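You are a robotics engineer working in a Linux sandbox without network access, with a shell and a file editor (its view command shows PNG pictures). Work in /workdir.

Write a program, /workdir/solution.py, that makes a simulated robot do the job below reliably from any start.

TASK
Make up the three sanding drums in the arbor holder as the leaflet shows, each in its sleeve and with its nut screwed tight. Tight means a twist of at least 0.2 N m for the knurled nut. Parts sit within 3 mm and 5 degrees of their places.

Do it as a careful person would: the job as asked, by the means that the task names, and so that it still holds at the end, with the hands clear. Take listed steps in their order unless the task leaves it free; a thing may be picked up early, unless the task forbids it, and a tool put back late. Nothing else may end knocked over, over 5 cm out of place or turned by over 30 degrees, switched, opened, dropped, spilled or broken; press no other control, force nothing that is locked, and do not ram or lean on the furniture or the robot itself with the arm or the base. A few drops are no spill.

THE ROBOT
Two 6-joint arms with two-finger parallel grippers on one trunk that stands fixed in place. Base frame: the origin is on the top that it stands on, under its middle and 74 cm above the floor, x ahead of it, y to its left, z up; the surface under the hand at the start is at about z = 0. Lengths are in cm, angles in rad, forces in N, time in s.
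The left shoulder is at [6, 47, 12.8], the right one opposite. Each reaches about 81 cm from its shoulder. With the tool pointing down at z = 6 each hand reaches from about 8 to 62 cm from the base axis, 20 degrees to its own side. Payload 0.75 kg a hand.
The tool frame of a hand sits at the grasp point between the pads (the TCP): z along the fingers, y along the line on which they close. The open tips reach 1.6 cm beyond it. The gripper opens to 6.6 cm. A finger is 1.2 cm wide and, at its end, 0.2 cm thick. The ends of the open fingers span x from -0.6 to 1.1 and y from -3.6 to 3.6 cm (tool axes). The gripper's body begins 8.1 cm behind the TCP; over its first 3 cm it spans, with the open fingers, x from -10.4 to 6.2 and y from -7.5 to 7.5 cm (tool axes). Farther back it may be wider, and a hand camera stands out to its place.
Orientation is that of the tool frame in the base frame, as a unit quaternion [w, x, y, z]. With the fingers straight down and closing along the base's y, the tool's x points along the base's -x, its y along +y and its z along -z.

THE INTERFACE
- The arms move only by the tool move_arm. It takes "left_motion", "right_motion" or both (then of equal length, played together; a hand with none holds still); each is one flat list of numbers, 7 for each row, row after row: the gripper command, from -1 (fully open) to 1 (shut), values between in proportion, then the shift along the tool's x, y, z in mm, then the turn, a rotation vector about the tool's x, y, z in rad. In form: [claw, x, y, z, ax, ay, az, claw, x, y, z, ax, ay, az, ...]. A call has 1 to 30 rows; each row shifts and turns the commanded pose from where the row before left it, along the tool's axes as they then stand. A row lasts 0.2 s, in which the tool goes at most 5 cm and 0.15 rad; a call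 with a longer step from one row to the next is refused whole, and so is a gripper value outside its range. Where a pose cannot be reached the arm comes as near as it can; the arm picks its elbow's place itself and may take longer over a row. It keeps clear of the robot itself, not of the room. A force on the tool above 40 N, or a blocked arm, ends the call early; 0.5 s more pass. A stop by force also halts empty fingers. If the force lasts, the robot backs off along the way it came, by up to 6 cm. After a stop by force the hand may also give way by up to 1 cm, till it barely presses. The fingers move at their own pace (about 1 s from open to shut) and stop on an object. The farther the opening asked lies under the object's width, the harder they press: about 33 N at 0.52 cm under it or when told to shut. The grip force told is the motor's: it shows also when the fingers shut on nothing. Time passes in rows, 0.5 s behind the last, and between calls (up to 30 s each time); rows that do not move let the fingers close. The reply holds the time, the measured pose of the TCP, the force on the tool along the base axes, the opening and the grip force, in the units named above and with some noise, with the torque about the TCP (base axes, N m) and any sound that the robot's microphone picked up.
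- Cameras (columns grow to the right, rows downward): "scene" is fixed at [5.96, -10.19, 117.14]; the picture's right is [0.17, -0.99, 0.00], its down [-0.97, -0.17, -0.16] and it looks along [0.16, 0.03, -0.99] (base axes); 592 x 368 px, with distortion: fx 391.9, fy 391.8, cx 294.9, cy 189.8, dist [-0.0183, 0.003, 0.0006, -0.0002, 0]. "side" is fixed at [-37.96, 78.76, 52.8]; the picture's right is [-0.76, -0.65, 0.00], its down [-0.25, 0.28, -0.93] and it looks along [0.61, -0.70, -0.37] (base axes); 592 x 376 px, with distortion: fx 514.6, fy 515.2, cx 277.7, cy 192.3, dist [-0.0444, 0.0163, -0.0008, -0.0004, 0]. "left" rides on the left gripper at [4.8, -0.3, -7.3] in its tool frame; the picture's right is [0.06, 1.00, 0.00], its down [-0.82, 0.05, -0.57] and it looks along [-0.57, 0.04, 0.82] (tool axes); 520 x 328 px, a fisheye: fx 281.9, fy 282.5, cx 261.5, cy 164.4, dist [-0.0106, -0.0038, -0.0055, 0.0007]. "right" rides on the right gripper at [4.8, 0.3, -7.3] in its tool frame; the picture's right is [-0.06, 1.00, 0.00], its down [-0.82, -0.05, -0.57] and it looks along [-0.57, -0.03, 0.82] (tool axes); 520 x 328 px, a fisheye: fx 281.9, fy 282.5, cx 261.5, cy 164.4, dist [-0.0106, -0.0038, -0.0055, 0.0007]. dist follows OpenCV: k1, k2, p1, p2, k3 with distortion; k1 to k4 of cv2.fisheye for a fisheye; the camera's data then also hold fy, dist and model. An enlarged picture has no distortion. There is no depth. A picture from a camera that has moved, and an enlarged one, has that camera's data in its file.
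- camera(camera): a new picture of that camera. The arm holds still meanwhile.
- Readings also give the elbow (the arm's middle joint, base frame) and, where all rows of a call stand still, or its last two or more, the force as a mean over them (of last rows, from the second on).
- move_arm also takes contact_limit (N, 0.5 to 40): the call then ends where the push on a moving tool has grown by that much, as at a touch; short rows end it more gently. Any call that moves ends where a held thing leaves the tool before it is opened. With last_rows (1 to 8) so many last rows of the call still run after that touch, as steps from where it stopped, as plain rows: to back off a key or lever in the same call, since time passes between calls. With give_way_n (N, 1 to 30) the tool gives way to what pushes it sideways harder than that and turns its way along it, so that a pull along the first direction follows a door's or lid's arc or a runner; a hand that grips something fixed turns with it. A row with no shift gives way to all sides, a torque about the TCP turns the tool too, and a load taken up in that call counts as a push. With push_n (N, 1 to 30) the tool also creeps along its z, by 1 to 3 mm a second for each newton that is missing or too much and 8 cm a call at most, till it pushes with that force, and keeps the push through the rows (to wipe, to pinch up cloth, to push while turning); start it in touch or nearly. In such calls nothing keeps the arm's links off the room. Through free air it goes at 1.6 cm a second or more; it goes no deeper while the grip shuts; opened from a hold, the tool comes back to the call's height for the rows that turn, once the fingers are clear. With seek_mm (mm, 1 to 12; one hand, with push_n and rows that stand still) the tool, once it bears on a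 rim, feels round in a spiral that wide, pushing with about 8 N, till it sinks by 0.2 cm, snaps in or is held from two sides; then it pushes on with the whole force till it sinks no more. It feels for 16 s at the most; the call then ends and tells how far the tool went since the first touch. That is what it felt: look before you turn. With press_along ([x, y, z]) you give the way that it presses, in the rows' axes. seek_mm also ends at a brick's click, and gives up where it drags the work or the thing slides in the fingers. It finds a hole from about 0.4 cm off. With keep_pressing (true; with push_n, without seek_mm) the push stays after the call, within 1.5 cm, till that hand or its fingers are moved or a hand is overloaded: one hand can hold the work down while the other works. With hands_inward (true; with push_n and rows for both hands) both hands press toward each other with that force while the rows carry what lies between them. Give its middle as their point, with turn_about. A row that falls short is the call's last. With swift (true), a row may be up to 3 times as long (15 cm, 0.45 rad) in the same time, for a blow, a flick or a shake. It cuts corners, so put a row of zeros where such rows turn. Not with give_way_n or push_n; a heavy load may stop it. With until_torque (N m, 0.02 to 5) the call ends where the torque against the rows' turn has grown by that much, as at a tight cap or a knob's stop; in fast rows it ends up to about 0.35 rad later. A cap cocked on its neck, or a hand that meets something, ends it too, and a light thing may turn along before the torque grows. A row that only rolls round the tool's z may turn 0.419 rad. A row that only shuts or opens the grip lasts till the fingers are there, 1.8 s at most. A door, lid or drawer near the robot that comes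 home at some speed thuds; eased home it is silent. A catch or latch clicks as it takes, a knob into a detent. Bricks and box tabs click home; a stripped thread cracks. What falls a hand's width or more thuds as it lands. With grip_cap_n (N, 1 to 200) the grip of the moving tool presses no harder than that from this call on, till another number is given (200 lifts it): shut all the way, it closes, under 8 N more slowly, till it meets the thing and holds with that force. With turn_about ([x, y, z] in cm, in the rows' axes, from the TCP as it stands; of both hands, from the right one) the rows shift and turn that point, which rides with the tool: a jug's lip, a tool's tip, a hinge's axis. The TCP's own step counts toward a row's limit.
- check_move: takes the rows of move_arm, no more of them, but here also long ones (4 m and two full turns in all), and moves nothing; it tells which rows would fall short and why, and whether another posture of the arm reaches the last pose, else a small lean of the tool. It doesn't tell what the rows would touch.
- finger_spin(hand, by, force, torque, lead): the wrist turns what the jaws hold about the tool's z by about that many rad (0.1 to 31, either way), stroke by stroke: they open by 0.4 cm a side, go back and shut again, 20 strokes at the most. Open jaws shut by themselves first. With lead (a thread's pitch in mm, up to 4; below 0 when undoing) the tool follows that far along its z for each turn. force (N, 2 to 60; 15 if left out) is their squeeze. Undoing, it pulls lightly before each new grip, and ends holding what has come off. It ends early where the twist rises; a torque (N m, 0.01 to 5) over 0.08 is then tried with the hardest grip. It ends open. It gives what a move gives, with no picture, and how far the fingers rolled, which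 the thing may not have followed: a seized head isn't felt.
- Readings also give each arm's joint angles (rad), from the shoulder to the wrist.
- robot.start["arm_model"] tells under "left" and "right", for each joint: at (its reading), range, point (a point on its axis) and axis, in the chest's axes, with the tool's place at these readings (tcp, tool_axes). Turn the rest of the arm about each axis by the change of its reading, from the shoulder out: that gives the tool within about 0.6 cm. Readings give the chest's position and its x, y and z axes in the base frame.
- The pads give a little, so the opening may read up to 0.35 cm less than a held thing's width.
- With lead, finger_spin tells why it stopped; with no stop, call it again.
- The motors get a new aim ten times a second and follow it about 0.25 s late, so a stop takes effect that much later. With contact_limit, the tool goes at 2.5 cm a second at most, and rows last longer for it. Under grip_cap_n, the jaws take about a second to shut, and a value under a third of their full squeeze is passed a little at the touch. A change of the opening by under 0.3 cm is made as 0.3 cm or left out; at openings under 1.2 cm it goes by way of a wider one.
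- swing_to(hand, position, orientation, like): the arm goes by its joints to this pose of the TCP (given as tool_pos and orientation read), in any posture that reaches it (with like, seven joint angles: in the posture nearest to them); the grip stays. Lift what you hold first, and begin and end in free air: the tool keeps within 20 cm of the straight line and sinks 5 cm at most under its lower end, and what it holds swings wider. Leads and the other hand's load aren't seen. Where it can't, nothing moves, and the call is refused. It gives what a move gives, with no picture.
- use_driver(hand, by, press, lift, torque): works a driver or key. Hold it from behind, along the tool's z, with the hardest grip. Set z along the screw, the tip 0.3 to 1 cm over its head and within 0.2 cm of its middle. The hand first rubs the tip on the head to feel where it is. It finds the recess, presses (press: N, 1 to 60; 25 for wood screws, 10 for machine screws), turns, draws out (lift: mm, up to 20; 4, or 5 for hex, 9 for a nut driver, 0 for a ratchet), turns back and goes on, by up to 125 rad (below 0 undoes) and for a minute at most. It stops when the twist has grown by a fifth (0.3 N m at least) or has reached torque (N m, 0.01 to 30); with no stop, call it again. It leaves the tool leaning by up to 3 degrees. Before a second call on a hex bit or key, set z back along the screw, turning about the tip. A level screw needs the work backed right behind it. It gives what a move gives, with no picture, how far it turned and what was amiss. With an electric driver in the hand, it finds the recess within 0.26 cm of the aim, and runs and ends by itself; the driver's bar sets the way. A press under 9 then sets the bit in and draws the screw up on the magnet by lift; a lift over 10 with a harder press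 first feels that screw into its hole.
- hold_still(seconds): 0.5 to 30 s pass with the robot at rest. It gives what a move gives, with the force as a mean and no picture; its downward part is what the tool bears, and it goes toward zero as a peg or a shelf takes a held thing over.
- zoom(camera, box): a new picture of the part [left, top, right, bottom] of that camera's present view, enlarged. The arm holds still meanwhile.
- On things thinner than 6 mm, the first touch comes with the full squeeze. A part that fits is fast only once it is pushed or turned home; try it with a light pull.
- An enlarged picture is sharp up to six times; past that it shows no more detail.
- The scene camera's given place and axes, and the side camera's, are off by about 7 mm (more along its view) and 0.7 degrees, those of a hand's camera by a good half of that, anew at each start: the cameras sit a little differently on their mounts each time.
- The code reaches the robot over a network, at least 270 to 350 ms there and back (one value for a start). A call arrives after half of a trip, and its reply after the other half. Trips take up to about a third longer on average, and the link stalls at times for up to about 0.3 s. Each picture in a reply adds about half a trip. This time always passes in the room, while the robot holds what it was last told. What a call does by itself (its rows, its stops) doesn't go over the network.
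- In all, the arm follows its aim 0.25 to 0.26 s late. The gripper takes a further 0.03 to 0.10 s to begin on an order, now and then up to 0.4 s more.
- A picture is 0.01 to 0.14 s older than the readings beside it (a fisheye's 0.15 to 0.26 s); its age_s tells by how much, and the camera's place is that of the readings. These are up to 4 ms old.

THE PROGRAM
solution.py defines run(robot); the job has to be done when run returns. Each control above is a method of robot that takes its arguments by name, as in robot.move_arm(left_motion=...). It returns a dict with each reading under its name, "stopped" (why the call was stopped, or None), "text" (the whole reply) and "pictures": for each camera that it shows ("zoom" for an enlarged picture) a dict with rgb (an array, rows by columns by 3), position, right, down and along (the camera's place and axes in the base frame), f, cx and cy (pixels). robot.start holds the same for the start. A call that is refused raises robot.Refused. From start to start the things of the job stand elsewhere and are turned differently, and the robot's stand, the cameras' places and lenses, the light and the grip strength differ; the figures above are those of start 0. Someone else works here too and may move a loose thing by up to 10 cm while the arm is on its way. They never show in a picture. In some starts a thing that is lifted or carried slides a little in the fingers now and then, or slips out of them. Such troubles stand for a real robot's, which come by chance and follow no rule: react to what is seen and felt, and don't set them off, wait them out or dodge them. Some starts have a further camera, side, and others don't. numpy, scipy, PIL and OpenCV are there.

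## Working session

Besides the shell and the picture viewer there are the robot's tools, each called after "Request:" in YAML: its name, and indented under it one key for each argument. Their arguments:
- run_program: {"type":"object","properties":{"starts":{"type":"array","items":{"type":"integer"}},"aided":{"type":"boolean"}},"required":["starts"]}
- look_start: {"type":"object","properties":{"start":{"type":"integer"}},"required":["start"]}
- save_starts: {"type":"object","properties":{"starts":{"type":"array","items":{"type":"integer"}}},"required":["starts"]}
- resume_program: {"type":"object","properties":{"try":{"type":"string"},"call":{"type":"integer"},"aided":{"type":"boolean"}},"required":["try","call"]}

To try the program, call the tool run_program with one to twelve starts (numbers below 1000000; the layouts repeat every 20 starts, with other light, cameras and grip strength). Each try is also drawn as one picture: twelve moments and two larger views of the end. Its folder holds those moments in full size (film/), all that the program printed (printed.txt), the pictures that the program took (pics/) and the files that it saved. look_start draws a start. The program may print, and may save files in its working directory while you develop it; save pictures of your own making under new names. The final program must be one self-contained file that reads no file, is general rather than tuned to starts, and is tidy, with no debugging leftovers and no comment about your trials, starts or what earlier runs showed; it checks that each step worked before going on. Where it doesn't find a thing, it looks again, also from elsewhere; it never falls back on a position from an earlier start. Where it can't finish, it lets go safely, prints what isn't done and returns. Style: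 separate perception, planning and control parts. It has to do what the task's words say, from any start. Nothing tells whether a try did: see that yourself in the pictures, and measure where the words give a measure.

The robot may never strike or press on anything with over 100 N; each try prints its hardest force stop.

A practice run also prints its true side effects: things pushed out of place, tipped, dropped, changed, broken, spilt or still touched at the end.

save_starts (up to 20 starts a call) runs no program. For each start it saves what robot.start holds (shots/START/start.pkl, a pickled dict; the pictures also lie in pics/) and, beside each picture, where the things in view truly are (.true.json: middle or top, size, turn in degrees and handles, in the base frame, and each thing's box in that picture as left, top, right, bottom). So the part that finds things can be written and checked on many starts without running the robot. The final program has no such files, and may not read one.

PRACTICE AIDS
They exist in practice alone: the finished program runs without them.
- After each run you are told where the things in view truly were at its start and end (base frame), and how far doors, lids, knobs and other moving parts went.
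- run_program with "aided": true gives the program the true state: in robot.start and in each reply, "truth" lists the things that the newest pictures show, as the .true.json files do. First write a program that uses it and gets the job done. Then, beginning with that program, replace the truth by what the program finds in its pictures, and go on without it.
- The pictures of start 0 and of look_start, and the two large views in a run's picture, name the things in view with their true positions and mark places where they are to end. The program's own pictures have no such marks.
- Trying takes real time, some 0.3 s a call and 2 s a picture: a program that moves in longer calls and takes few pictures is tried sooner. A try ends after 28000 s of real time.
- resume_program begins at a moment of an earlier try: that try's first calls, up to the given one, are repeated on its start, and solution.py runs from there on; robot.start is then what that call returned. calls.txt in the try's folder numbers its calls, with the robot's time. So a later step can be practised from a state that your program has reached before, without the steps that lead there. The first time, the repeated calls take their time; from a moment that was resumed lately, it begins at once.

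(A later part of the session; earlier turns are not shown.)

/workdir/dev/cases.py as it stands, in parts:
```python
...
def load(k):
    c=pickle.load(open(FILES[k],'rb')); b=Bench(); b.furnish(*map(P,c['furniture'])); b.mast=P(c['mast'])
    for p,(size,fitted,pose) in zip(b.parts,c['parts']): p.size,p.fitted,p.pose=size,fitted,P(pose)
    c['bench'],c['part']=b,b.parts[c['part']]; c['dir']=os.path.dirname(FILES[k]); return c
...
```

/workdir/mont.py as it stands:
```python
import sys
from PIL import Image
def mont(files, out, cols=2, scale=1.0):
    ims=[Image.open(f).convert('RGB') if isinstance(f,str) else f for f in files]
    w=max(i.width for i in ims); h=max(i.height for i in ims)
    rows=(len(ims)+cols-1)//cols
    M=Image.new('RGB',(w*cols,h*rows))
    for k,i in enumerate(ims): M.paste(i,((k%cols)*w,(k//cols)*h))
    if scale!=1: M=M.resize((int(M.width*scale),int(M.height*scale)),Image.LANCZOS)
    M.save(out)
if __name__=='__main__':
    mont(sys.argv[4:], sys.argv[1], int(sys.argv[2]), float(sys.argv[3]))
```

```bash
cd /workdir && python3 - <<'E'
import pickle,glob,collections
s,log=pickle.load(open('runs/034_start53/log.pkl','rb'))
print(log[955][3]['text'][:900])
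print(s['arm_model']['right']['range'])
# all out of reach texts in all runs
c=collections.Counter()
for d in sorted(glob.glob('runs/03[0-4]_*')):
    try: s,log=pickle.load(open(d+'/log.pkl','rb'))
    except Exception: continue
    n=0
    for k,e in enumerate(log):
        r=e[3]
        if 'out of reach' in r.get('text',''):
            side='left' if 'left_motion' in e[2] or e[2].get('hand')=='left' else 'right'
            t=r['text']; i=t.find('out of reach')
            n+=1
            if n<3: print(d,k+1,side,r[side+'_joint angles'],t[max(0,i-100):i+150].replace('\n',' '))
E
```

```text
clock: 1552.4
left_tool_pos: [29.05, 61.13, 24.73]
left_orientation: [0.002, -0.271, 0.963, 0.002]
left_contact_force: [0.8, 1.5, 0.5]
left_wrist_torque: [0.04, -0.02, 0.03]
left_finger_gap: 4.45
left_grip_force: 0.0
left_joint angles: [-0.548, -0.297, 0.0, 1.819, -0.002, 1.614, 0.0]
left_elbow: [3.4, 45.41, 43.2]
right_tool_pos: [19.43, -37.35, 3.55]
right_orientation: [0.018, 0.769, 0.639, 0.0]
right_contact_force: [0.1, 1.6, 2.0]
right_wrist_torque: [0.0, 0.06, -0.02]
right_finger_gap: 4.21
right_grip_force: 0.1
right_joint angles: [0.667, -0.412, 0.0, 2.676, -0.047, 0.878, 2.45]
right_elbow: [0.79, -51.1, 42.7]
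right hand out of reach, approached as far as the arm can: row 6 (row 6: the arm would meet the robot's body; short by 0.6 cm and 0.0 rad)
right joints allow a turn about the tool's z of: [0.524, 0.0]
chest position: [-0.0, 0.01, 12.79]
chest axes: [[1.0, 0.0, 0.0], [0.0, 1.0,
[[-3.05433, 3.05433], [-1.81514, 1.22173], [0.0, 0.0], [0.03491, 3.10669], [-3.05433, 3.05433], [-1.8326, 2.19911], [-3.05433, 3.05433]]
runs/030_start47 629 left [1.117, 0.443, 0.0, 1.342, -0.051, 1.29, 1.435] t angles: [1.117, 0.443, 0.0, 1.342, -0.051, 1.29, 1.435] left_elbow: [14.0, 30.62, 37.4] left hand out of reach, approached as far as the arm can: row 1 (row 1: the arm can't take that pose from this posture; short by 0.0 cm and 0.052 rad) right_too
runs/030_start47 1145 right [1.0, 0.108, 0.0, 1.847, -0.003, 1.114, -1.431] ngles: [1.0, 0.108, 0.0, 1.847, -0.003, 1.114, -1.431] right_elbow: [11.0, -39.3, 42.02] right hand out of reach, approached as far as the arm can: row 1 (row 1: the arm can't take that pose from this posture; short by 0.0 cm and 0.052 rad) right joi
runs/030_start48 1164 left [0.82, 0.358, 0.0, 1.478, -0.059, 1.264, 1.805] t angles: [0.82, 0.358, 0.0, 1.478, -0.059, 1.264, 1.805] left_elbow: [17.0, 35.21, 38.8] left hand out of reach, approached as far as the arm can: row 1 (row 1: the arm can't take that pose from this posture; short by 0.0 cm and 0.052 rad) right_too
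runs/030_start48 1204 left [0.817, 0.36, 0.0, 1.475, -0.056, 1.272, 1.677]  angles: [0.817, 0.36, 0.0, 1.475, -0.056, 1.272, 1.677] left_elbow: [17.01, 35.22, 38.8] left hand out of reach, approached as far as the arm can: row 1 (row 1: the arm can't take that pose from this posture; short by 0.0 cm and 0.052 rad) right_too
runs/030_start50 1014 right [1.084, 0.36, 0.0, 1.477, 0.042, 1.286, -1.915] gles: [1.084, 0.36, 0.0, 1.477, 0.042, 1.286, -1.915] right_elbow: [13.51, -32.8, 38.79] right hand out of reach, approached as far as the arm can: row 1 (row 1: the arm can't take that pose from this posture; short by 0.0 cm and 0.052 rad) right joi
runs/031_start1 678 left [1.66, 0.965, 0.0, 0.569, -0.178, 0.855, 0.339] nt angles: [1.66, 0.965, 0.0, 0.569, -0.178, 0.855, 0.339] left_elbow: [3.5, 18.99, 25.0] left hand out of reach, approached as far as the arm can: row 13 (row 13: the arm would meet the robot's body; short by 1.6 cm and 0.017 rad) right_tool_pos: [2
runs/031_start1 680 left [1.66, 0.969, 0.0, 0.565, -0.178, 0.846, 0.342] t angles: [1.66, 0.969, 0.0, 0.565, -0.178, 0.846, 0.342] left_elbow: [3.53, 18.99, 24.9] left hand out of reach, approached as far as the arm can: row 1 (row 1: the arm would meet the robot's body; short by 0.6 cm and 0.0 rad) right_tool_pos: [29.05
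runs/031_start6 78 left [2.094, 0.297, 0.0, 1.121, -0.201, 1.77, -0.817] angles: [2.094, 0.297, 0.0, 1.121, -0.201, 1.77, -0.817] left_elbow: [-1.19, 34.49, 39.7] left hand out of reach, approached as far as the arm can: row 14 (row 14: the arm would meet the robot's body; short by 2.2 cm and 0.087 rad) right_tool_pos: [2
runs/031_start8 703 left [2.047, 0.089, 0.0, 1.834, -0.157, 1.079, 0.663] t angles: [2.047, 0.089, 0.0, 1.834, -0.157, 1.079, 0.663] left_elbow: [2.09, 39.3, 42.2] left hand out of reach, approached as far as the arm can: row 4 (row 4: the arm would meet the robot's body; short by 0.6 cm and 0.035 rad) right_tool_pos: [28.
runs/031_start8 705 left [2.046, 0.093, 0.0, 1.826, -0.154, 1.082, 0.66] nt angles: [2.046, 0.093, 0.0, 1.826, -0.154, 1.082, 0.66] left_elbow: [1.99, 39.3, 42.1] left hand out of reach, approached as far as the arm can: row 1 (row 1: the arm would meet the robot's body; short by 0.4 cm and 0.017 rad) right_tool_pos: [28.
runs/032_start6 229 left [1.798, 0.087, 0.0, 2.246, -1.03, 0.503, 1.592] t angles: [1.798, 0.087, 0.0, 2.246, -1.03, 0.503, 1.592] left_elbow: [4.13, 38.7, 42.22] left hand out of reach, approached as far as the arm can: row 6 (row 6: the arm would meet the robot's body; short by 0.7 cm and 0.0 rad) right_tool_pos: [28.96
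runs/033_start0 420 right [2.04, -0.223, 0.0, 2.525, -0.201, 1.183, 2.672] ngles: [2.04, -0.223, 0.0, 2.525, -0.201, 1.183, 2.672] right_elbow: [6.42, -47.7, 43.4] right hand out of reach, approached as far as the arm can: row 7 (row 7: the arm would meet the robot's body; short by 0.4 cm and 0.0 rad) right joints allow a t
runs/033_start4 179 left [0.056, -0.888, 0.0, 2.466, -0.086, 1.848, 0.915] ngles: [0.056, -0.888, 0.0, 2.466, -0.086, 1.848, 0.915] left_elbow: [-13.5, 48.11, 36.3] left hand out of reach, approached as far as the arm can: row 14 (row 14: the arm would meet the robot's body; short by 0.9 cm and 0.122 rad) right_tool_pos: [2
runs/033_start5 207 left [1.571, -0.527, 0.0, 2.719, -0.202, 0.871, 1.421] angles: [1.571, -0.527, 0.0, 2.719, -0.202, 0.871, 1.421] left_elbow: [5.99, 57.0, 41.72] left hand out of reach, approached as far as the arm can: row 7 (row 7: the arm would meet the robot's body; short by 0.6 cm and 0.0 rad) right_tool_pos: [29.03
runs/033_start6 690 right [1.112, -0.447, 0.0, 2.637, 0.182, 1.026, -1.913] es: [1.112, -0.447, 0.0, 2.637, 0.182, 1.026, -1.913] right_elbow: [2.59, -53.81, 42.41] right hand out of reach, approached as far as the arm can: row 5 (row 5: the arm would meet the robot's body; short by 0.3 cm and 0.0 rad) right joints allow a t
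runs/034_start53 632 right [0.663, -0.415, 0.0, 2.665, -0.045, 0.904, 2.45] ngles: [0.663, -0.415, 0.0, 2.665, -0.045, 0.904, 2.45] right_elbow: [0.68, -51.1, 42.7] right hand out of reach, approached as far as the arm can: row 5 (row 5: the arm would meet the robot's body; short by 0.6 cm and 0.0 rad) right joints allow a t
runs/034_start53 641 right [0.663, -0.426, 0.0, 2.663, -0.044, 0.913, 2.442] ngles: [0.663, -0.426, 0.0, 2.663, -0.044, 0.913, 2.442] right_elbow: [0.5, -51.3, 42.6] right hand out of reach, approached as far as the arm can: row 5 (row 5: the arm would meet the robot's body; short by 0.5 cm and 0.0 rad) right joints allow a t
runs/034_start57 937 right [0.794, 0.304, 0.0, 1.56, 0.037, 1.223, -1.672] ngles: [0.794, 0.304, 0.0, 1.56, 0.037, 1.223, -1.672] right_elbow: [16.3, -36.59, 39.7] right hand out of reach, approached as far as the arm can: row 1 (row 1: the arm can't take that pose from this posture; short by 0.0 cm and 0.052 rad) right joi
```

```bash
cd /workdir && grep -n -E "=====|TROUBLE|inspected|STOPPED|SCREWED|MISSED" runs/034_start61/out.txt | cut -c1-200 | tail -50
```

```text
81:[61 140s] ===== arbor large right 0.350 0.136
107:[92 188s] ===== arbor small left 0.350 0.133
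135:[122 237s] ===== arbor medium left 0.350 0.281
161:[154 279s] ===== medium drum medium left 0.200 0.242
192:[192 331s] ===== large drum large right 0.200 0.066
219:[227 389s] ===== small drum small left 0.200 0.062
223:[232 402s] TROUBLE the small drum is not where it was
232:[261 434s] inspected [54.29 35.34  2.  ] 0.886 small drum <[54.21 35.38 -0.01] tilt 0.0 yaw -0>
233:[261 434s] ===== small drum small left 0.350 0.314
262:[296 497s] ===== small sleeve small right 0.350 1.238
296:[336 558s] ===== medium sleeve medium right 0.350 0.320
323:[369 602s] ===== large sleeve large right 0.200 0.067
351:[404 646s] ===== nut medium right 0.000 0.466
360:[416 683s] STOPPED move_arm stopped in row 4 (right hand): the held thing left the tool; the commanded pose is now the measured one
361:[417 683s] TROUBLE the right arm was stopped on its way
370:[447 715s] inspected [ 27.46 -25.58   2.  ] 0.744 nut <[ 27.76 -26.5    1.5 ] tilt 0.0 yaw -180>
371:[447 715s] ===== nut medium right 0.000 0.830
380:[463 766s] STOPPED move_arm stopped in row 5 (right hand): the held thing left the tool; the commanded pose is now the measured one
381:[464 766s] TROUBLE the right arm was stopped on its way
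390:[493 798s] inspected [ 28.78 -17.6    2.  ] 0.781 nut <[ 29.1  -18.52   1.48] tilt 0.0 yaw -180>
391:[493 798s] ===== nut small left 0.000 0.060
411:[520 869s] ===== tighten small nut left
553:[792 1237s] SCREWED [0.18 0.18 0.18 0.2  0.2  0.2  0.21 0.23] [0.01 0.07 0.03]
554:[792 1237s] ===== nut <[15.51 -2.51  1.3 ] tilt 90.0 yaw -45> right -2.199 12.737
582:[849 1353s] inspected [16.16 -2.61  2.  ] 0.383 nut <[16.33 -3.1   2.  ] tilt 13.3 yaw 138>
589:[861 1385s] inspected [ 28.77 -17.59   2.  ] 0.383 nut <[16.33 -3.1   2.  ] tilt 13.3 yaw 138>
596:[873 1428s] inspected [39.22 -7.6   2.  ] 0.383 nut <[16.33 -3.1   2.  ] tilt 13.3 yaw 138>
604:[887 1471s] inspected [41.04  0.46  2.  ] 0.383 nut <[16.33 -3.1   2.  ] tilt 13.3 yaw 138>
611:[899 1512s] inspected [40.21  9.34  2.  ] 0.383 nut <[16.33 -3.1   2.  ] tilt 13.3 yaw 138>
619:[913 1566s] inspected [15.51 -2.51  2.  ] 0.412 nut <[16.26 -2.94  2.  ] tilt 15.0 yaw -119>
626:[925 1600s] inspected [37.58 -1.04  2.  ] 0.412 nut <[16.26 -2.94  2.  ] tilt 15.0 yaw -119>
633:[937 1642s] inspected [ 37.46 -10.47   2.  ] 0.412 nut <[16.26 -2.94  2.  ] tilt 15.0 yaw -119>
```

```bash
cd /workdir && sed -n 351,392p runs/034_start61/out.txt | cut -c1-200; sed -n 554,590p runs/034_start61/out.txt | cut -c1-200; ls runs/034_start61/v8[0-6]*
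```

```text
[404 646s] ===== nut medium right 0.000 0.466
[404 646s]    way 1 0.000
[407 669s] sight nut <[ 25.59 -24.34   0.1 ] tilt 0.0 yaw 0> moved [-0.01  0.02  0.08] 183 228
[409 672s]   settle 2 [0.58 1.25 1.01]
[410 672s] sight nut <[ 25.58 -24.34   0.07] tilt 0.1 yaw 0> moved [-0.01 -0.   -0.02] 189 228
[412 676s]   settle 1 [0.29 0.34 1.27]
[413 678s] gap 2.480 width 2.600
[415 680s] hold nut [ 0.5  -0.08 -0.73  0.02  0.18 -0.  ] 161 166 0.970 gap 2.480
[415 680s]    way 1 0.000
[416 683s] STOPPED move_arm stopped in row 4 (right hand): the held thing left the tool; the commanded pose is now the measured one
[417 683s] TROUBLE the right arm was stopped on its way
[421 688s]    way 1 0.000
[435 693s] blobs [(np.float64(27.0), np.float64(-26.0), 10.875), (np.float64(39.0), np.float64(-8.0), 13.5), (np.float64(40.0), np.float64(9.0), 1.1875), (np.float64(41.0), np.float64(0.0), 4.1875), (
[436 701s]    way 1 0.000
[438 704s]    berthed [0.   0.   0.18]
[440 706s]    way 1 0.000
[442 709s]    berthed [0.41 0.37 0.45]
[444 711s]    way 1 0.000
[446 715s]    berthed [0. 0. 0.]
[447 715s] inspected [ 27.46 -25.58   2.  ] 0.744 nut <[ 27.76 -26.5    1.5 ] tilt 0.0 yaw -180>
[447 715s] ===== nut medium right 0.000 0.830
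[447 715s]    way 1 0.000
[450 748s] sight nut <[ 31.73 -18.91   0.12] tilt 0.1 yaw 0> moved [-0.05  0.07  0.15] 192 229
[452 751s]   settle 2 [ 0.6  -0.04  0.79]
[453 751s] sight nut <[ 31.73 -18.91   0.08] tilt 0.2 yaw 0> moved [ 0.   -0.   -0.03] 198 229
[459 759s]   settle 5 [0.61 0.27 0.29]
[460 761s] gap 2.470 width 2.600
[462 763s] hold nut [ 1.09 -0.15 -0.78  0.02  0.16  0.  ] 164 166 0.988 gap 2.470
[462 763s]    way 2 0.000
[463 766s] STOPPED move_arm stopped in row 5 (right hand): the held thing left the tool; the commanded pose is now the measured one
[464 766s] TROUBLE the right arm was stopped on its way
[467 770s]    way 1 0.000
[481 775s] blobs [(np.float64(27.0), np.float64(-26.0), 10.875), (np.float64(29.0), np.float64(-18.0), 11.375), (np.float64(35.0), np.float64(-13.0), 0.5625), (np.float64(39.0), np.float64(-8.0), 13.4
[482 783s]    way 1 0.000
[484 787s]    berthed [0.   0.13 0.19]
[486 789s]    way 1 0.000
[488 792s]    berthed [0.36 0.32 0.33]
[490 794s]    way 1 0.000
[492 798s]    berthed [0.   0.   0.06]
[493 798s] inspected [ 28.78 -17.6    2.  ] 0.781 nut <[ 29.1  -18.52   1.48] tilt 0.0 yaw -180>
[493 798s] ===== nut small left 0.000 0.060
[493 798s]    way 1 0.000
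[792 1237s] ===== nut <[15.51 -2.51  1.3 ] tilt 90.0 yaw -45> right -2.199 12.737
[792 1237s]    way 1 0.000
[795 1274s]    way 1 0.000
[797 1278s] sight nut <[ 27.75 -26.47   1.5 ] tilt 0.0 yaw -172> moved [-0.01  0.04 -0.  ] 292 341
[797 1278s]    way 1 0.000
[800 1284s] sight nut <[ 27.62 -26.45   1.5 ] tilt 0.0 yaw -167> moved [-0.14  0.02 -0.  ] 192 299
[802 1288s]   settle 2 [-0.25  1.44  0.58]
[803 1288s] sight nut <[ 27.55 -26.41   1.5 ] tilt 0.0 yaw 179> moved [-0.06  0.04 -0.  ] 235 314
[806 1292s]   settle 2 [ 0.31  0.34 -0.42]
[807 1294s] gap 2.430 width 2.600
[809 1296s] hold nut [-2.36 -0.07  0.71 -0.1   0.69 -0.  ] 207 263 0.787 gap 2.430
[809 1296s]    way 37 0.814
[812 1306s] hold nut [ 0.57 -0.15 -0.27  0.02  2.7  -0.  ] 211 265 0.796 gap 2.430
[815 1310s]   settle 3 [ 0.12 -0.2  -1.14]
[816 1312s]    lower [0.28 0.11 7.37] F [-0.3 -1.1  0.7]
[817 1313s]    lower [ 0.99 -1.91  2.98] F [ 0.6 -6.3 -0.2]
[818 1314s]    lower [1.11 0.23 0.72] F [-0.1 -5.5  0.6]
[819 1315s]    lower [0.44 1.52 0.07] F [-0.1  3.1  9.5]
[820 1315s] hold nut [-4.26  0.25  0.5  -0.02  0.54  0.  ] 233 267 0.873 gap 2.450
[820 1315s] left -0.419
[823 1321s]    way 35 1.017
[837 1330s] blobs [(np.float64(16.0), np.float64(-3.0), 9.625), (np.float64(29.0), np.float64(-18.0), 11.4375), (np.float64(39.0), np.float64(-8.0), 13.4375), (np.float64(40.0), np.float64(9.0), 2.312
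[838 1338s]    way 1 0.000
[840 1343s]    berthed [0. 0.]
[842 1345s]    way 1 0.000
[844 1348s]    berthed [0. 0.]
[846 1350s]    way 1 0.000
[848 1353s]    berthed [0. 0.]
[849 1353s] inspected [16.16 -2.61  2.  ] 0.383 nut <[16.33 -3.1   2.  ] tilt 13.3 yaw 138>
[850 1370s]    way 1 0.000
[852 1374s]    berthed [0.12 0.19]
[854 1376s]    way 1 0.000
[856 1379s]    berthed [0.31 0.25]
[858 1381s]    way 1 0.000
[860 1385s]    berthed [0.   0.05]
[861 1385s] inspected [ 28.77 -17.59   2.  ] 0.383 nut <[16.33 -3.1   2.  ] tilt 13.3 yaw 138>
[862 1410s]    way 1 0.000
runs/034_start61/v800_129_sight.jpg
runs/034_start61/v803_130_sight.jpg
runs/034_start61/v809_131_hold.jpg
runs/034_start61/v812_132_hold.jpg
runs/034_start61/v820_133_hold.jpg
runs/034_start61/v849_134_loose.jpg
runs/034_start61/v861_135_loose.jpg
```

```bash
cd /workdir && cat src/e_survey.py; grep -n -B1 -A12 "^ARBOR\b\|^NUT\b" src/b_shapes.py | head -80
```

```text
# ======================================================================================
# Perception: what stands on the table
# ======================================================================================

WORK_LOW, WORK_HIGH = np.array([-10.0, -58.0]), np.array([70.0, 58.0])


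def ground_grid(low, high, step, height):
    """Points of a level plane; rows run along x and columns along y."""
    xs, ys = (np.arange(a, b, step) for a, b in zip(low, high))
    return np.stack(np.meshgrid(xs, ys, [height], indexing='ij'), axis=-1)[:, :, 0]


def seen_ground(picture, height):
    """Points of the work area that lie in a picture."""
    points = ground_grid(WORK_LOW, WORK_HIGH, 1.0, height).reshape(-1, 3)
    return points[picture.holds(picture.project(points))]


def tile_boxes(picture, width=50.0, overlap=9.0):
    """Overlapping parts of a picture, each about so many cm wide, that cover the work area."""
    pixels = picture.project(seen_ground(picture, 2.0))
    scale = picture.focal[0] / picture.pose.p[2]
    size, lap = width * scale * picture.size / picture.size[0], overlap * scale
    corners = itertools.product(*(np.linspace(a, b - side, math.ceil((b - a - lap) / (side - lap)))
                                  for a, b, side in zip(pixels.min(0), pixels.max(0), size)))
    return [[float(v) for v in (*corner, *(corner + size))] for corner in corners
            if np.any(np.all(np.abs(pixels - corner - size / 2) < size / 2 - lap, axis=1))]


def find_patch(picture, mask, height, half, sides):
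    """The score and pose of the level rectangle that the mask fills best, but not beyond these sides."""
    step, gap, band = 0.25, 2, 6
    rows, columns = (int(round(h / step)) for h in half)
    boxes = {'inside': (-rows, rows, -columns, columns),
             'near': (-rows - gap - band, -rows - gap, -columns, columns),
             'far': (rows + gap, rows + gap + band, -columns, columns),
             'right': (-rows, rows, -columns - gap - band, -columns - gap),
             'left': (-rows, rows, columns + gap, columns + gap + band)}
    edge_x, edge_y = rows + gap + band, columns + gap + band
    grid, best = ground_grid(WORK_LOW + (15, 0), WORK_HIGH, step, height), (-1.0, None)
    for yaw in span(0.45, 0.025):
        points = flat_pose(0, 0, 0, yaw).outer(grid)
        pixels = picture.project(points)
        sums = cv2.integral(sample(mask.astype(np.float32), pixels) * picture.holds(pixels))

        def corner(x, y):
            return sums[edge_x + x:sums.shape[0] - edge_x + x, edge_y + y:sums.shape[1] - edge_y + y]

        means = {name: (corner(x1, y1) - corner(x0, y1) - corner(x1, y0) + corner(x0, y0)) / (x1 - x0) / (y1 - y0)
                 for name, (x0, x1, y0, y1) in boxes.items()}
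        beyond = np.array([means[side] for side in sides])
        scores = means['inside'] - (beyond.max(0) + beyond.mean(0)) / 2
        x, y = np.unravel_index(scores.argmax(), scores.shape)
        if scores[x, y] > best[0]:
            best = scores[x, y], flat_pose(*points[x + edge_x, y + edge_y, :2] - step / 2, 0.0, yaw)
    return best


def find_furniture(picture):
    """Rough poses of the holder, the rack and the leaflet; None for what does not show."""
    tint, light = picture.tint(picture.colours), picture.colours.sum(-1) / picture.table.sum()
    wood, paper = (tint > 0.2) & (light > 0.9), (tint > 0.06) & (light > 1.25)
    width = int(2.6 * picture.focal[0] / picture.pose.p[2]) | 1
    closed = cv2.morphologyEx(np.uint8(wood), cv2.MORPH_CLOSE, np.ones((width, width)))
    poses = []
    for block, mask in ((HOLDER, wood), (RACK, closed)):
        score, pose = find_patch(picture, mask, block.high[2] - 0.5, (block.high - block.low)[:2] / 2,
                                 ('near', 'far', 'left', 'right'))
        trace('patch', score, pose)
        poses.append(pose @ Pose(-(block.high + block.low) * (0.5, 0.5, 0)) if score > 0.45 else None)
    score, pose = find_patch(picture, paper, 0.0, (1.0, LEAFLET.high[1]), ('near', 'left', 'right'))
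    trace('patch', score, pose)
    return poses + [pose @ Pose((-1.3, 0, 0), rot_y(LEAFLET_LEAN)) if score > 0.45 else None]


def locate_block(picture, block, guess, height_doubt):
    """Fits a block that stands on the table."""
    return fit_shape([picture], block, guess, (1, 1, height_doubt, 1e-4, 1e-4, 0.05), (1.2, 0.7, 0.4, 0.2, 0.12))


def ring_kernels(radius, step):
    """Filters that answer to a circle's edge in a field of doubled edge directions."""
    x, y = np.meshgrid(*[span(radius + 2 * step, step)] * 2)
    weight = np.exp(-0.5 * ((np.hypot(x, y) - radius) / (0.6 * step)) ** 2)
    angle = 2 * np.arctan2(y, x)
    return [(weight * part(angle) / weight.sum()).astype(np.float32) for part in (np.cos, np.sin)]


def ring_peaks(picture, shapes, step=0.1):
    """(shape, foot) wherever the rings on top of one of the shapes seem to show."""
    peaks = []
    for height in {shape.height for shape in shapes}:
        ground = seen_ground(picture, height)[:, :2]
        if len(ground) < 20:
            continue
        grid = ground_grid(ground.min(0) - 1, ground.max(0) + 1, step, height)
        pixels = picture.project(grid)
        grain = edge_directions(sample(picture.colours, pixels), 0.15) * picture.holds(pixels)[..., None]
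        for shape in shapes:
            if shape.height == height:
                radii = [radius for z, radius in shape.rings if z > height - 0.35]
                scores = sum(cv2.filter2D(np.float32(grain[..., k]), -1, kernel) for radius in radii
                             for k, kernel in enumerate(ring_kernels(radius, step))) / len(radii)
                tops = np.argwhere((scores > 0.25) & (scores >= cv2.dilate(scores, np.ones((15, 15)))))
                tops = sorted(map(tuple, tops), key=lambda top: -scores[top])[:6]
                peaks += [(shape, grid[top] - UP * height) for top in tops]
    return peaks


def colours_agree(picture, part):
    """Whether a standing part has the colours of its kind on top, and the table round it."""
    def circle(radius, height=part.shape.height):
        pixels = picture.project(part.pose.outer(ring_edge(radius, height, 0.2).points))
        return sample(picture.colours, pixels[:, None])[:, 0]

    def shade(radius):
        return np.median(circle(radius).sum(-1)) / picture.table.sum()

    def tint(radius):
        return np.median(picture.tint(circle(radius)))

    if np.mean(picture.tint(circle(part.shape.radius + 0.8, 0.0)) < 0.07) < 0.25:
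        return False
    rim = max(tint(radius) for radius in part.shape.radius - np.arange(0.1, 0.45, 0.1))
    if part.kind == 'drum':
        return rim < 0.25 and tint(0.8) > 0.05 and shade(0.2) < 0.7 * shade(0.8) and shade(0.8) < 1.0
    if part.kind == 'nut':
        return tint(0.8) > 0.4 and shade(0.8) > 0.55 and shade(0.2) < 0.85 * shade(0.8)
    return rim > 0.25 and shade(part.shape.bore - 0.3) < shade(part.shape.bore + 0.1)


def shows_its_colour(picture, part, pose):
    """Whether an upright part has its own colour on top, which tells it from the set that it goes on."""
    if part.kind == 'arbor' or pose.tilt > 0.3:
        return True
    radius, low, high = {'drum': (part.shape.radius - 0.65, -1.0, 0.22), 'sleeve': (part.shape.radius - 0.1, 0.22, 2.0),
                         'nut': (0.8, 0.38, 2.0)}[part.kind]
    points = pose.outer(ring_edge(radius, part.shape.height, 0.1).points)
    pixels = picture.project(points[picture.sees(points, CORES.get(part.shape))])
    return len(pixels) > 4 and low < np.percentile(picture.tint(sample(picture.colours, pixels[:, None])), 25) < high


def standing_sightings(picture, bench):
    """(certainty, shape, pose) of missing parts that seem to stand upright on the table."""
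    sightings, kinds = [], {part.shape: part for part in bench.missing() if part.kind != 'arbor'}
    for shape, foot in ring_peaks(picture, list(kinds)):
        if bench.clearance(foot + UP * 0.7) > shape.radius - 0.6 and colours_agree(
                picture, replace(kinds[shape], pose=Pose(foot))):
            fit = fit_shape([picture], shape, Pose(foot), (0.3, 0.3, 0.1, 1e-3, 1e-3, 1e-4),
                            (0.25, 0.15, 0.1 + shape.roughness))
            sightings.append((certainty(picture, shape, fit, 0.85), shape, fit.pose))
    return sightings


def changed_spots(before, after, bench, step=0.25):
    """Points, 2 cm over the table, at which something unknown has turned up between two sets of tiles."""
    def contrast(picture, colours):
        shades = np.log(picture.colours + 25) - np.log(colours + 25)
        return np.abs(cv2.GaussianBlur(shades - np.median(shades, axis=(0, 1)), (0, 0), 1.2)).max(axis=-1)

    grid = ground_grid(WORK_LOW, WORK_HIGH, step, 2.0)
    new = np.zeros(grid.shape[:2], bool)
    for old, picture in zip(before, after):
        surroundings = cv2.medianBlur(np.uint8(picture.colours), 151).astype(np.float32)
        pixels = picture.project(grid)
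        novelty = np.minimum(contrast(picture, old.colours), contrast(picture, surroundings))
        new |= (sample(novelty, pixels) > 0.2) & picture.holds(pixels)
    known = [(part.shape, part.pose) for part in bench.parts if part.pose] + [(LEAFLET, bench.furniture[LEAFLET])]
    for shape, pose in known + [(ARBOR, slot.pose) for slot in bench.slots]:
        new[new.copy()] = ~shape.hides(pose.inner(after[0].pose.p), pose.inner(grid[new]), 0.5)
    _, labels = cv2.connectedComponents(cv2.dilate(np.uint8(new), np.ones((3, 3))))
    blobs = [grid[new & (labels == label)] for label in range(1, labels.max() + 1)]
    trace('blobs', [(*blob.mean(0)[:2].round(), len(blob) * step ** 2) for blob in blobs if len(blob) > 8])
    return [blob.mean(axis=0) for blob in blobs if 1.0 < len(blob) * step ** 2 < 90]


def note_standing(sightings, bench):
    """Gives missing parts the free places on the table at which they were seen, the surest first."""
    for sureness, shape, pose in sorted(sightings, key=lambda sighting: -sighting[0]):
        takers = [part for part in bench.missing() if part.shape is shape]
        room = bench.clearance(pose.outer(shape.middle) * (1, 1, 0) + UP * 0.7)
        if sureness > 0.6 and takers and room > shape.radius - 0.6:
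            takers[0].pose = pose
            trace('found', takers[0], pose, sureness)


def berthed_sightings(picture, bench):
    """(certainty, part, pose) of missing parts that surely are in the rack or on their way into a set."""
    fits = [(part, locate_in_berth(picture, part.shape, berth))
            for part in bench.missing() for berth in bench.berths(part)]
    sightings = [(certainty(picture, part.shape, fit, 0.7), part, fit.pose) for part, fit in fits]
    trace('   berthed', np.array([s[0] for s in sightings]))
    return [(sureness, part, pose) for sureness, part, pose in sightings
            if sureness > (0.7 if part.kind == 'arbor' else 0.62) and shows_its_colour(picture, part, pose)]


def loose_sightings(pictures, place, bench):
    """(certainty, part, pose) of each missing part as it best fits several pictures of a place."""
    if len(pictures) < 2:
        return []
    for picture in pictures:
        picture.screens += bench.blocks()
    sightings = []
    for part in {part.shape: part for part in bench.missing()}.values():
        sureness, pose = locate_loose(pictures, part.shape, place, bench.levels(place))
        draw('loose', pictures[-1], [(part.shape, pose)])
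        if any(shows_its_colour(picture, part, pose) for picture in pictures):
            sightings.append((sureness, part, pose))
    return sightings
223-
224:ARBOR = Turned([(0, 0.4), (SHANK_BEVEL, 0.48), (SHANK, 0.48), (SHANK, 1.1), (2.66, 1.1), (2.66, SHAFT_RADIUS),
225-                (8.92, SHAFT_RADIUS), (9.04, 0.31), (ARBOR_HEIGHT, 0.3)], -1.0,
226-               [(2.67, 1.095), (COLLAR_TOP, SHAFT_RADIUS), (7.757, SHAFT_RADIUS), (ARBOR_HEIGHT, 0.3)],
227-               [(SHANK, 1.095)], [(COLLAR_TOP, 8.9, SHAFT_RADIUS)], 0.05)
228-DRUMS = {size: drum_shape(radius) for size, radius in DRUM_RADII.items()}
229-SLEEVES = {size: sleeve_shape(radius) for size, radius in DRUM_RADII.items()}
230:NUT = Turned([(0, 0.95), (0.4, 0.95), (0.4, 1.3), (1.33, 1.3), (NUT_HEIGHT, 1.23)], 0.435,
231-             [(0, 0.95), (0.4, 1.31), (NUT_HEIGHT, 1.23), (NUT_HEIGHT, 0.435)],
232-             [(0, 0.435), (0.4, 0.95)], [(0.4, 1.3, 1.31)], 0.07, 0.08)
233-CORES = {SLEEVES[size]: DRUMS[size] for size in SIZES}
234-
235-# How far a part goes in or on, from where it meets what takes it; a nut, till it rests on its thread.
236-LEAD_IN = {'arbor': SHANK, 'drum': ARBOR_HEIGHT - COLLAR_TOP, 'sleeve': DRUM_HEIGHT - FLANGE, 'nut': 0.48}
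237-THREAD_START, THREAD_LEAD = 0.72, 0.125
238-SEAT_PLAY = 0.25
239-
240-MAST = (Turned([(0, 5.2), (5, 5.2)]), Turned([(0, 4.2), (70, 4.2)]))
241-ARM_BASE = Turned([(0, 10), (9, 10)])
242-
```

```bash
cd /workdir && python3 mont.py /tmp/m.png 3 0.8 runs/034_start61/v80[039]*.jpg runs/034_start61/v812*.jpg runs/034_start61/v820*.jpg runs/034_start61/v849*.jpg; sed -n 1,330p src/c_vision.py
```

```text
# ======================================================================================
# Perception: pictures and the fitting of shapes to them
# ======================================================================================

class Picture:
    """A picture with its lens; 'given' is the camera's pose as told, 'pose' the best known one."""

    def __init__(self, shot):
        self.colours = cv2.GaussianBlur(np.asarray(shot['rgb'], np.float32), (0, 0), 0.7)
        axes = np.array([shot['right'], shot['down'], shot['along']], float).T
        self.given = self.pose = Pose(shot['position'], Rotation.from_matrix(axes).as_matrix())
        self.focal = np.array([shot['f'], shot.get('fy', shot['f'])], float)
        self.centre = np.array([shot['cx'], shot['cy']], float)
        self.size = np.array(self.colours.shape[1::-1])
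        self.fisheye = shot.get('model') == 'fisheye'
        self.dist = shot.get('dist')
        self.screens, self.grains = [], {}
        colours = self.colours[::4, ::4].reshape(-1, 3)
        self.table = np.median(colours[warmth(colours) < np.percentile(warmth(colours), 6) + 0.06], axis=0)

    def tint(self, colours):
        """How much warmer colours are than the table, which is the bluest thing in view."""
        return warmth(colours) - warmth(self.table)

    def project(self, points):
        local = self.pose.inner(points)
        x, y, z = local[..., 0], local[..., 1], local[..., 2]
        if self.fisheye:
            radius = np.hypot(x, y) + 1e-9
            angle = np.minimum(np.arctan2(radius, z), 1.5)
            gain = angle * np.polyval([*self.dist[::-1], 1], angle ** 2) / radius
            x, y = x * gain, y * gain
        else:
            x, y = x / np.maximum(z, 1e-3), y / np.maximum(z, 1e-3)
            if self.dist is not None:
                k1, k2, p1, p2, k3 = self.dist
                r2 = np.minimum(x * x + y * y, 2.0)
                gain = 1 + r2 * (k1 + r2 * (k2 + r2 * k3))
                x, y = (x * gain + 2 * p1 * x * y + p2 * (r2 + 2 * x * x),
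                        y * gain + 2 * p2 * x * y + p1 * (r2 + 2 * y * y))
        return np.stack([x, y], axis=-1) * self.focal + self.centre

    def scale_at(self, point):
        """Pixels per cm at a point."""
        return self.focal[0] / np.linalg.norm(point - self.pose.p, axis=-1)

    def holds(self, pixels, margin=0):
        return np.all((pixels >= margin) & (pixels <= self.size - 1 - margin), axis=-1)

    def sees(self, points, ignored=None):
        """Which points are in the picture and not behind a known thing."""
        seen = self.holds(self.project(points), 3)
        for shape, pose in self.screens:
            if shape is not ignored:
                seen &= ~shape.hides(pose.inner(self.pose.p), pose.inner(points), 0.12)
        return seen

    def grain(self, sigma, faint):
        """The directions of the picture's edges, blurred by sigma pixels."""
        if (sigma, faint) not in self.grains:
            self.grains[sigma, faint] = cv2.GaussianBlur(edge_directions(self.colours, faint), (0, 0), sigma)
        return self.grains[sigma, faint]

    def box_round(self, points, margin):
        """The part of the picture that holds the points, for an enlargement."""
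        pixels = self.project(points)
        low = np.clip(pixels.min(0) - margin, 0, self.size - 21)
        high = np.clip(pixels.max(0) + margin, low + 20, self.size)
        return [float(v) for v in (*low, *high)]


def sample(image, pixels):
    """The image's values at a two-dimensional array of pixel places."""
    chunks = [cv2.remap(image, np.ascontiguousarray(pixels[k:k + 30000], np.float32), None,
                        cv2.INTER_LINEAR, borderMode=cv2.BORDER_REPLICATE)
              for k in range(0, len(pixels), 30000)]
    return np.concatenate(chunks)


def edge_directions(colours, faint):
    """At each pixel a vector at twice the angle of the edge's normal, about 1 long unless it is faint."""
    shades = np.log(colours + 25)
    dx, dy = (cv2.Sobel(shades, cv2.CV_32F, *order) for order in ((1, 0), (0, 1)))
    tensor = np.dstack([(dx * dx - dy * dy).sum(-1), (2 * dx * dy).sum(-1)])
    return tensor / (np.linalg.norm(tensor, axis=-1, keepdims=True) + faint)


def warmth(colours):
    """How much redder than blue colours are."""
    return (colours[..., 0] - colours[..., 2]) / (colours[..., 0] + colours[..., 2] + 10)


def edge_normals(picture, pose, outline):
    """Where the outline's points show, and the outward normals of its edges there."""
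    pixels = picture.project(pose.outer(outline.points))
    along = picture.project(pose.outer(outline.points + outline.along * 0.01)) - pixels
    normals = unit(np.c_[-along[:, 1], along[:, 0]])
    out = picture.project(pose.outer(outline.points + outline.outward * 0.01)) - pixels
    return pixels, normals * np.where(np.sum(normals * out, axis=1) < 0, -1, 1)[:, None]


def match_edges(picture, pose, outline, reach):
    """Finds, within reach (pixels) of each outline point, the edge that answers to its cue."""
    pixels, normals = edge_normals(picture, pose, outline)
    offsets = span(reach + 4, 0.5)
    places = pixels[:, None] + offsets[:, None] * normals[:, None]
    along = np.c_[-normals[:, 1], normals[:, 0]][:, None]
    profile = sum(sample(picture.colours, places + k * along) for k in (-1, 0, 1)) / 3
    inside, outside = profile[:, :-12], profile[:, 12:]
    step = profile[:, 8:-4] - profile[:, 4:-8]
    offsets, places = offsets[6:-6], places[:, 6:-6]
    cue = outline.cue[:, None]
    brighter = step.mean(-1)
    strength = np.select([cue == ANY_EDGE, cue == WOOD_EDGE],
                         [np.linalg.norm(step, axis=-1) / math.sqrt(3), -brighter], brighter)
    fitting = np.select(
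        [cue == WOOD_EDGE, cue == HOLE_EDGE],
        [(picture.tint(inside) > 0.17) & (picture.tint(outside) < 0.1) & (warmth(inside) > warmth(outside) + 0.13),
         inside.mean(-1) < 0.6 * outside.mean(-1)], True)
    before, here, after = strength[:, :-2], strength[:, 1:-1], strength[:, 2:]
    level = (inside.mean(-1) + outside.mean(-1))[:, 1:-1] / 2
    peak = ((here >= before) & (here > after) & (here > 2.0 + 0.025 * level) & fitting[:, 1:-1]
            & picture.holds(places[:, 1:-1], 3))
    merit = np.where(peak, np.sqrt(np.abs(here)) / (1 + (offsets[1:-1] / reach) ** 2), 0)
    rows, best = np.arange(len(pixels)), merit.argmax(axis=1)
    a, b, c = before[rows, best], here[rows, best], after[rows, best]
    offset = offsets[1:-1][best] + 0.25 * np.clip((a - c) / (a - 2 * b + c - 1e-6), -1, 1)
    return pixels + normals * offset[:, None], normals, peak[rows, best]


@dataclass
class Fit:
    """A fitted pose, what the pictures alone tell about it, and how well they bear it out."""
    pose: Pose
    information: np.ndarray
    gradient: np.ndarray
    expected: int
    found: int

    @property
    def support(self):
        return self.found / max(self.expected, 1)


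def visible_outline(picture, shape, pose):
    outline = shape.outline(pose.inner(picture.pose.p))
    return outline[picture.sees(pose.outer(outline.points), CORES.get(shape))]


def share_in_sight(picture, shape, pose):
    return len(visible_outline(picture, shape, pose).cue) / len(shape.outline(pose.inner(picture.pose.p)).cue)


def certainty(picture, shape, fit, least):
    """A fit's support, taken as smaller where less than this share of the shape is in sight."""
    return fit.found / max(fit.expected, least * len(shape.outline(fit.pose.inner(picture.pose.p)).cue), 1)


def fit_shape(pictures, shape, start, spread, reaches, prior=None):
    """Fits a shape's pose to the edges in the pictures.

    spread: how far the pose may be from the prior (six sigmas along the shape's axes, or a
    covariance); reaches: how far (cm) edges are looked for, round by round.
    """
    spread = np.asarray(spread, float)
    stiffness = np.linalg.inv(spread if spread.ndim == 2 else np.diag(spread ** 2))
    prior, pose = prior or start, start
    fit = Fit(pose, np.zeros((6, 6)), np.zeros(6), 0, 0)
    for reach in reaches:
        matches, expected = [], 0
        for picture in pictures:
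            outline = visible_outline(picture, shape, pose)
            if len(outline.cue):
                scale = np.median(picture.scale_at(pose.outer(outline.points)))
                width = max(2.0, reach * scale)
                edges, normals, found = match_edges(picture, pose, outline, width)
                matches.append((picture, outline.points[found], edges[found], normals[found], width))
                expected += len(found)
        if sum(len(m[1]) for m in matches) < 8:
            return Fit(pose, np.zeros((6, 6)), np.zeros(6), expected, 0)
        widths = np.concatenate([np.full(len(m[1]), m[4]) for m in matches])

        def misses(at):
            return np.concatenate([np.sum((pic.project(at.outer(points)) - edges) * normals, axis=1)
                                   for pic, points, edges, normals, _ in matches])

        for _ in range(4):
            miss = misses(pose)
            slope = np.stack([misses(pose.nudged(k * 1e-4)) - miss for k in np.eye(6)], 1) * 1e4
            weight = 1 / (1 + (miss / (0.25 * widths)) ** 2) / (0.35 * widths) ** 2
            information, gradient = slope.T @ (slope * weight[:, None]), slope.T @ (miss * weight)
            step = np.linalg.solve(information + stiffness, stiffness @ pose.step_to(prior) - gradient)
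            pose = pose.nudged(step)
        close = np.abs(miss + slope @ step) < np.maximum(1.0, 0.4 * widths)
        fit = Fit(pose, information, gradient + information @ step, expected, int(close.sum()))
    return fit


def edge_scores(picture, shape, pose, steps, blur, faint=0.15, count=150):
    """How well the shape's edges lie on the picture's, for each nudge of the pose."""
    outline = visible_outline(picture, shape, pose)
    if len(outline.cue) < 10:
        return np.zeros(len(steps))
    outline = outline[::max(1, len(outline.cue) // count)]
    _, normals = edge_normals(picture, pose, outline)
    sigma = max(0.6, blur * np.median(picture.scale_at(pose.outer(outline.points))))
    tensor = picture.grain(round(sigma, 1), faint)
    doubled = np.c_[normals[:, 0] ** 2 - normals[:, 1] ** 2, 2 * normals[:, 0] * normals[:, 1]]
    pixels = picture.project(pose.outer(nudge_points(outline.points, steps)))
    return np.mean(np.sum(sample(tensor, pixels) * doubled, axis=-1) * picture.holds(pixels), axis=1)


def nudge_points(points, steps):
    """The points as they lie after each of the nudges."""
    turns = Rotation.from_rotvec(steps[:, 3:]).as_matrix()
    return points @ turns.transpose(0, 2, 1) + steps[:, None, :3]


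def nudge_grid(x=(0,), y=(0,), z=(0,), about_x=(0,), about_y=(0,), about_z=(0,)):
    return np.stack(np.meshgrid(x, y, z, about_x, about_y, about_z), axis=-1).reshape(-1, 6).astype(float)


def best_fit(picture, shape, guess, steps, blur, spread, tries=3):
    """Fits the shape at a guess and at the most promising of its nudges, and gives the best fit."""
    scores, starts = edge_scores(picture, shape, guess, steps, blur), [guess]
    ends = nudge_points(np.array([UP * 0, UP * shape.height]), steps)
    for _ in range(tries):
        best = int(scores.argmax())
        starts.append(guess.nudged(steps[best]))
        scores[np.linalg.norm(ends - ends[best], axis=-1).max(axis=1) < 2.5 * blur] = -1
    reaches = np.maximum((2 * blur, blur, 0.05, 0.03), shape.roughness)
    return max((fit_shape([picture], shape, start, spread, reaches, guess) for start in starts),
               key=lambda fit: fit.found)


def locate_standing(picture, shape, guess, reach, height_doubt=0.15, lean_doubt=0.004):
    """Fits a part that stands upright within reach of a guess."""
    step = max(0.06, reach / 20)
    steps = nudge_grid(x=span(reach, step), y=span(reach, step))
    return best_fit(picture, shape, guess, steps, step,
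                    (reach, reach, height_doubt, lean_doubt, lean_doubt, 1e-4))


def locate_in_berth(picture, shape, berth):
    """Fits a part that is in its berth, or part of the way in."""
    steps = nudge_grid(x=span(0.3, 0.1), y=span(0.3, 0.1), z=np.arange(-0.8, berth.depth, 0.1))
    return best_fit(picture, shape, berth.pose, steps, 0.06, (0.15, 0.15, 2.0, 0.02, 0.02, 1e-4), 5)


def all_ways_up(shape, step=0.17):
    """Poses of a shape at all tilts and headings, each resting on z = 0 with its middle over the origin."""
    for tilt in np.linspace(0, math.pi, 2 * round(math.pi / 2 / step) + 1):
        count = max(1, round(2 * math.pi * math.sin(tilt) / step))
        yield from (flat_pose(0, 0, 0, 2 * math.pi * k / count) @ shape.resting(tilt) for k in range(count))


def shift_scores(pictures, shape, pose, shifts, blur):
    """How well the shape's edges lie on those of all pictures, for each shift of the pose."""
    steps = shifts @ np.kron(np.eye(2), pose.R)
    scores = sum(edge_scores(picture, shape, pose, steps, blur, count=40) for picture in pictures)
    return scores.max(), pose.nudged(steps[scores.argmax()])


def refine_loose(pictures, shape, guess):
    """The (merit, certainty, pose) of a part that is fitted to several pictures."""
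    reaches = np.maximum((0.4, 0.25, 0.15, 0.1, 0.1), shape.roughness)
    pose = fit_shape(pictures, shape, guess, (0.5, 0.5, 0.5, 0.15, 0.15, 1e-4), reaches).pose
    fits = [fit_shape([picture], shape, pose, (0.04, 0.04, 0.04, 0.01, 0.01, 1e-4),
                      np.maximum((0.1, 0.05), shape.roughness)) for picture in pictures]
    sureness = np.mean([certainty(picture, shape, fit, 0.6) for picture, fit in zip(pictures, fits)])
    return sum(fit.found - 0.2 * (fit.expected - fit.found) for fit in fits), sureness, pose


def locate_loose(pictures, shape, place, levels):
    """The (certainty, pose) of a part that rests anyhow near a place, at about one of these heights."""
    shifts = nudge_grid(x=span(2.7, 0.3), y=span(2.7, 0.3), z=span(0.8, 0.4))
    guesses = sorted((shift_scores(pictures, shape, stance.shifted((*place[:2], height)), shifts, 0.2)
                      for stance in all_ways_up(shape) for height in levels), key=lambda guess: -guess[0])
    best = max((refine_loose(pictures, shape, guess) for _, guess in guesses[:24]), key=lambda found: found[0])
    end_for_end = Pose(UP * shape.height, rot_x(math.pi))
    _, sureness, pose = max(best, refine_loose(pictures, shape, best[2] @ end_for_end), key=lambda found: found[0])
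    if shape in SLEEVES.values() and pose.tilt > math.pi / 2:
        pose = pose @ end_for_end
    if math.sin(pose.tilt) < 0.16:
        pose = Pose(pose.outer(shape.middle), rot_x(math.pi * round(pose.tilt / math.pi))) @ Pose(-shape.middle)
    return sureness, pose


def locate_fallen(picture, shape, pose, reach):
    """Fits a part that rests at a known tilt and height, and may have rolled or turned a little from a pose."""
    step, starts, middle = max(0.08, reach / 12), [], Pose(pose.outer(shape.middle))
    shifts = nudge_grid(x=span(reach, step), y=span(reach, step))
    for turn in span(0.3, 0.1):
        guess = middle @ Pose(R=rot_z(turn)) @ middle.inverse() @ pose
        steps = shifts @ np.kron(np.eye(2), guess.R)
        scores = edge_scores(picture, shape, guess, steps, step)
        starts.append((scores.max(), guess.nudged(steps[scores.argmax()])))
    fits = []
    for start in [pose] + [start for _, start in sorted(starts, key=lambda entry: -entry[0])[:4]]:
        axes = np.kron(np.eye(2), start.R)
        spread = axes.T @ np.diag(np.square((0.5, 0.5, 1e-3, 1e-3, 1e-3, 0.1))) @ axes
        fits.append(fit_shape([picture], shape, start, spread, np.maximum((0.3, 0.15, 0.08, 0.05), shape.roughness)))
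    return max(fits, key=lambda fit: certainty(picture, shape, fit, 0.7))


def locate_held(picture, shape, guess, pivot, width):
    """Fits a part between the fingers, which close along its y at the pivot's height.

    width: 1 for a search round the guess, more for a part that may have slid far.
    """
    step = 0.1 * math.sqrt(width)
    steps = nudge_grid(x=span(0.4 * width, step), z=span(width, step), about_y=span(0.21 * width, 0.3 * step))
    steps[:, 0] -= pivot * np.sin(steps[:, 4])
    steps[:, 2] += pivot * (1 - np.cos(steps[:, 4]))
    swing = np.eye(6)
    swing[0, 4], swing[1, 3] = -pivot, pivot
    doubt = (0.2 * width, 0.04, 0.3 * width, 0.008, 0.08 * width, 1e-4)
    return best_fit(picture, shape, guess, steps, 0.5 * step, swing @ np.diag(np.square(doubt)) @ swing.T, 6)


SHANK_TURNS = np.radians(np.arange(-30, 30, 1.5))


def shank_scores(picture, pose):
    """How well a held arbor's hexagon shows at each of the turns."""
    scores = []
    for turn in SHANK_TURNS:
        steps = nudge_grid(y=span(0.02, 0.01), z=span(0.12, 0.02)) @ np.kron(np.eye(2), rot_z(turn))
        scores.append(edge_scores(picture, Shank, pose.nudged((0, 0, 0, 0, 0, turn)), steps, 0.0, 0.02).max())
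    return np.array(scores)
```

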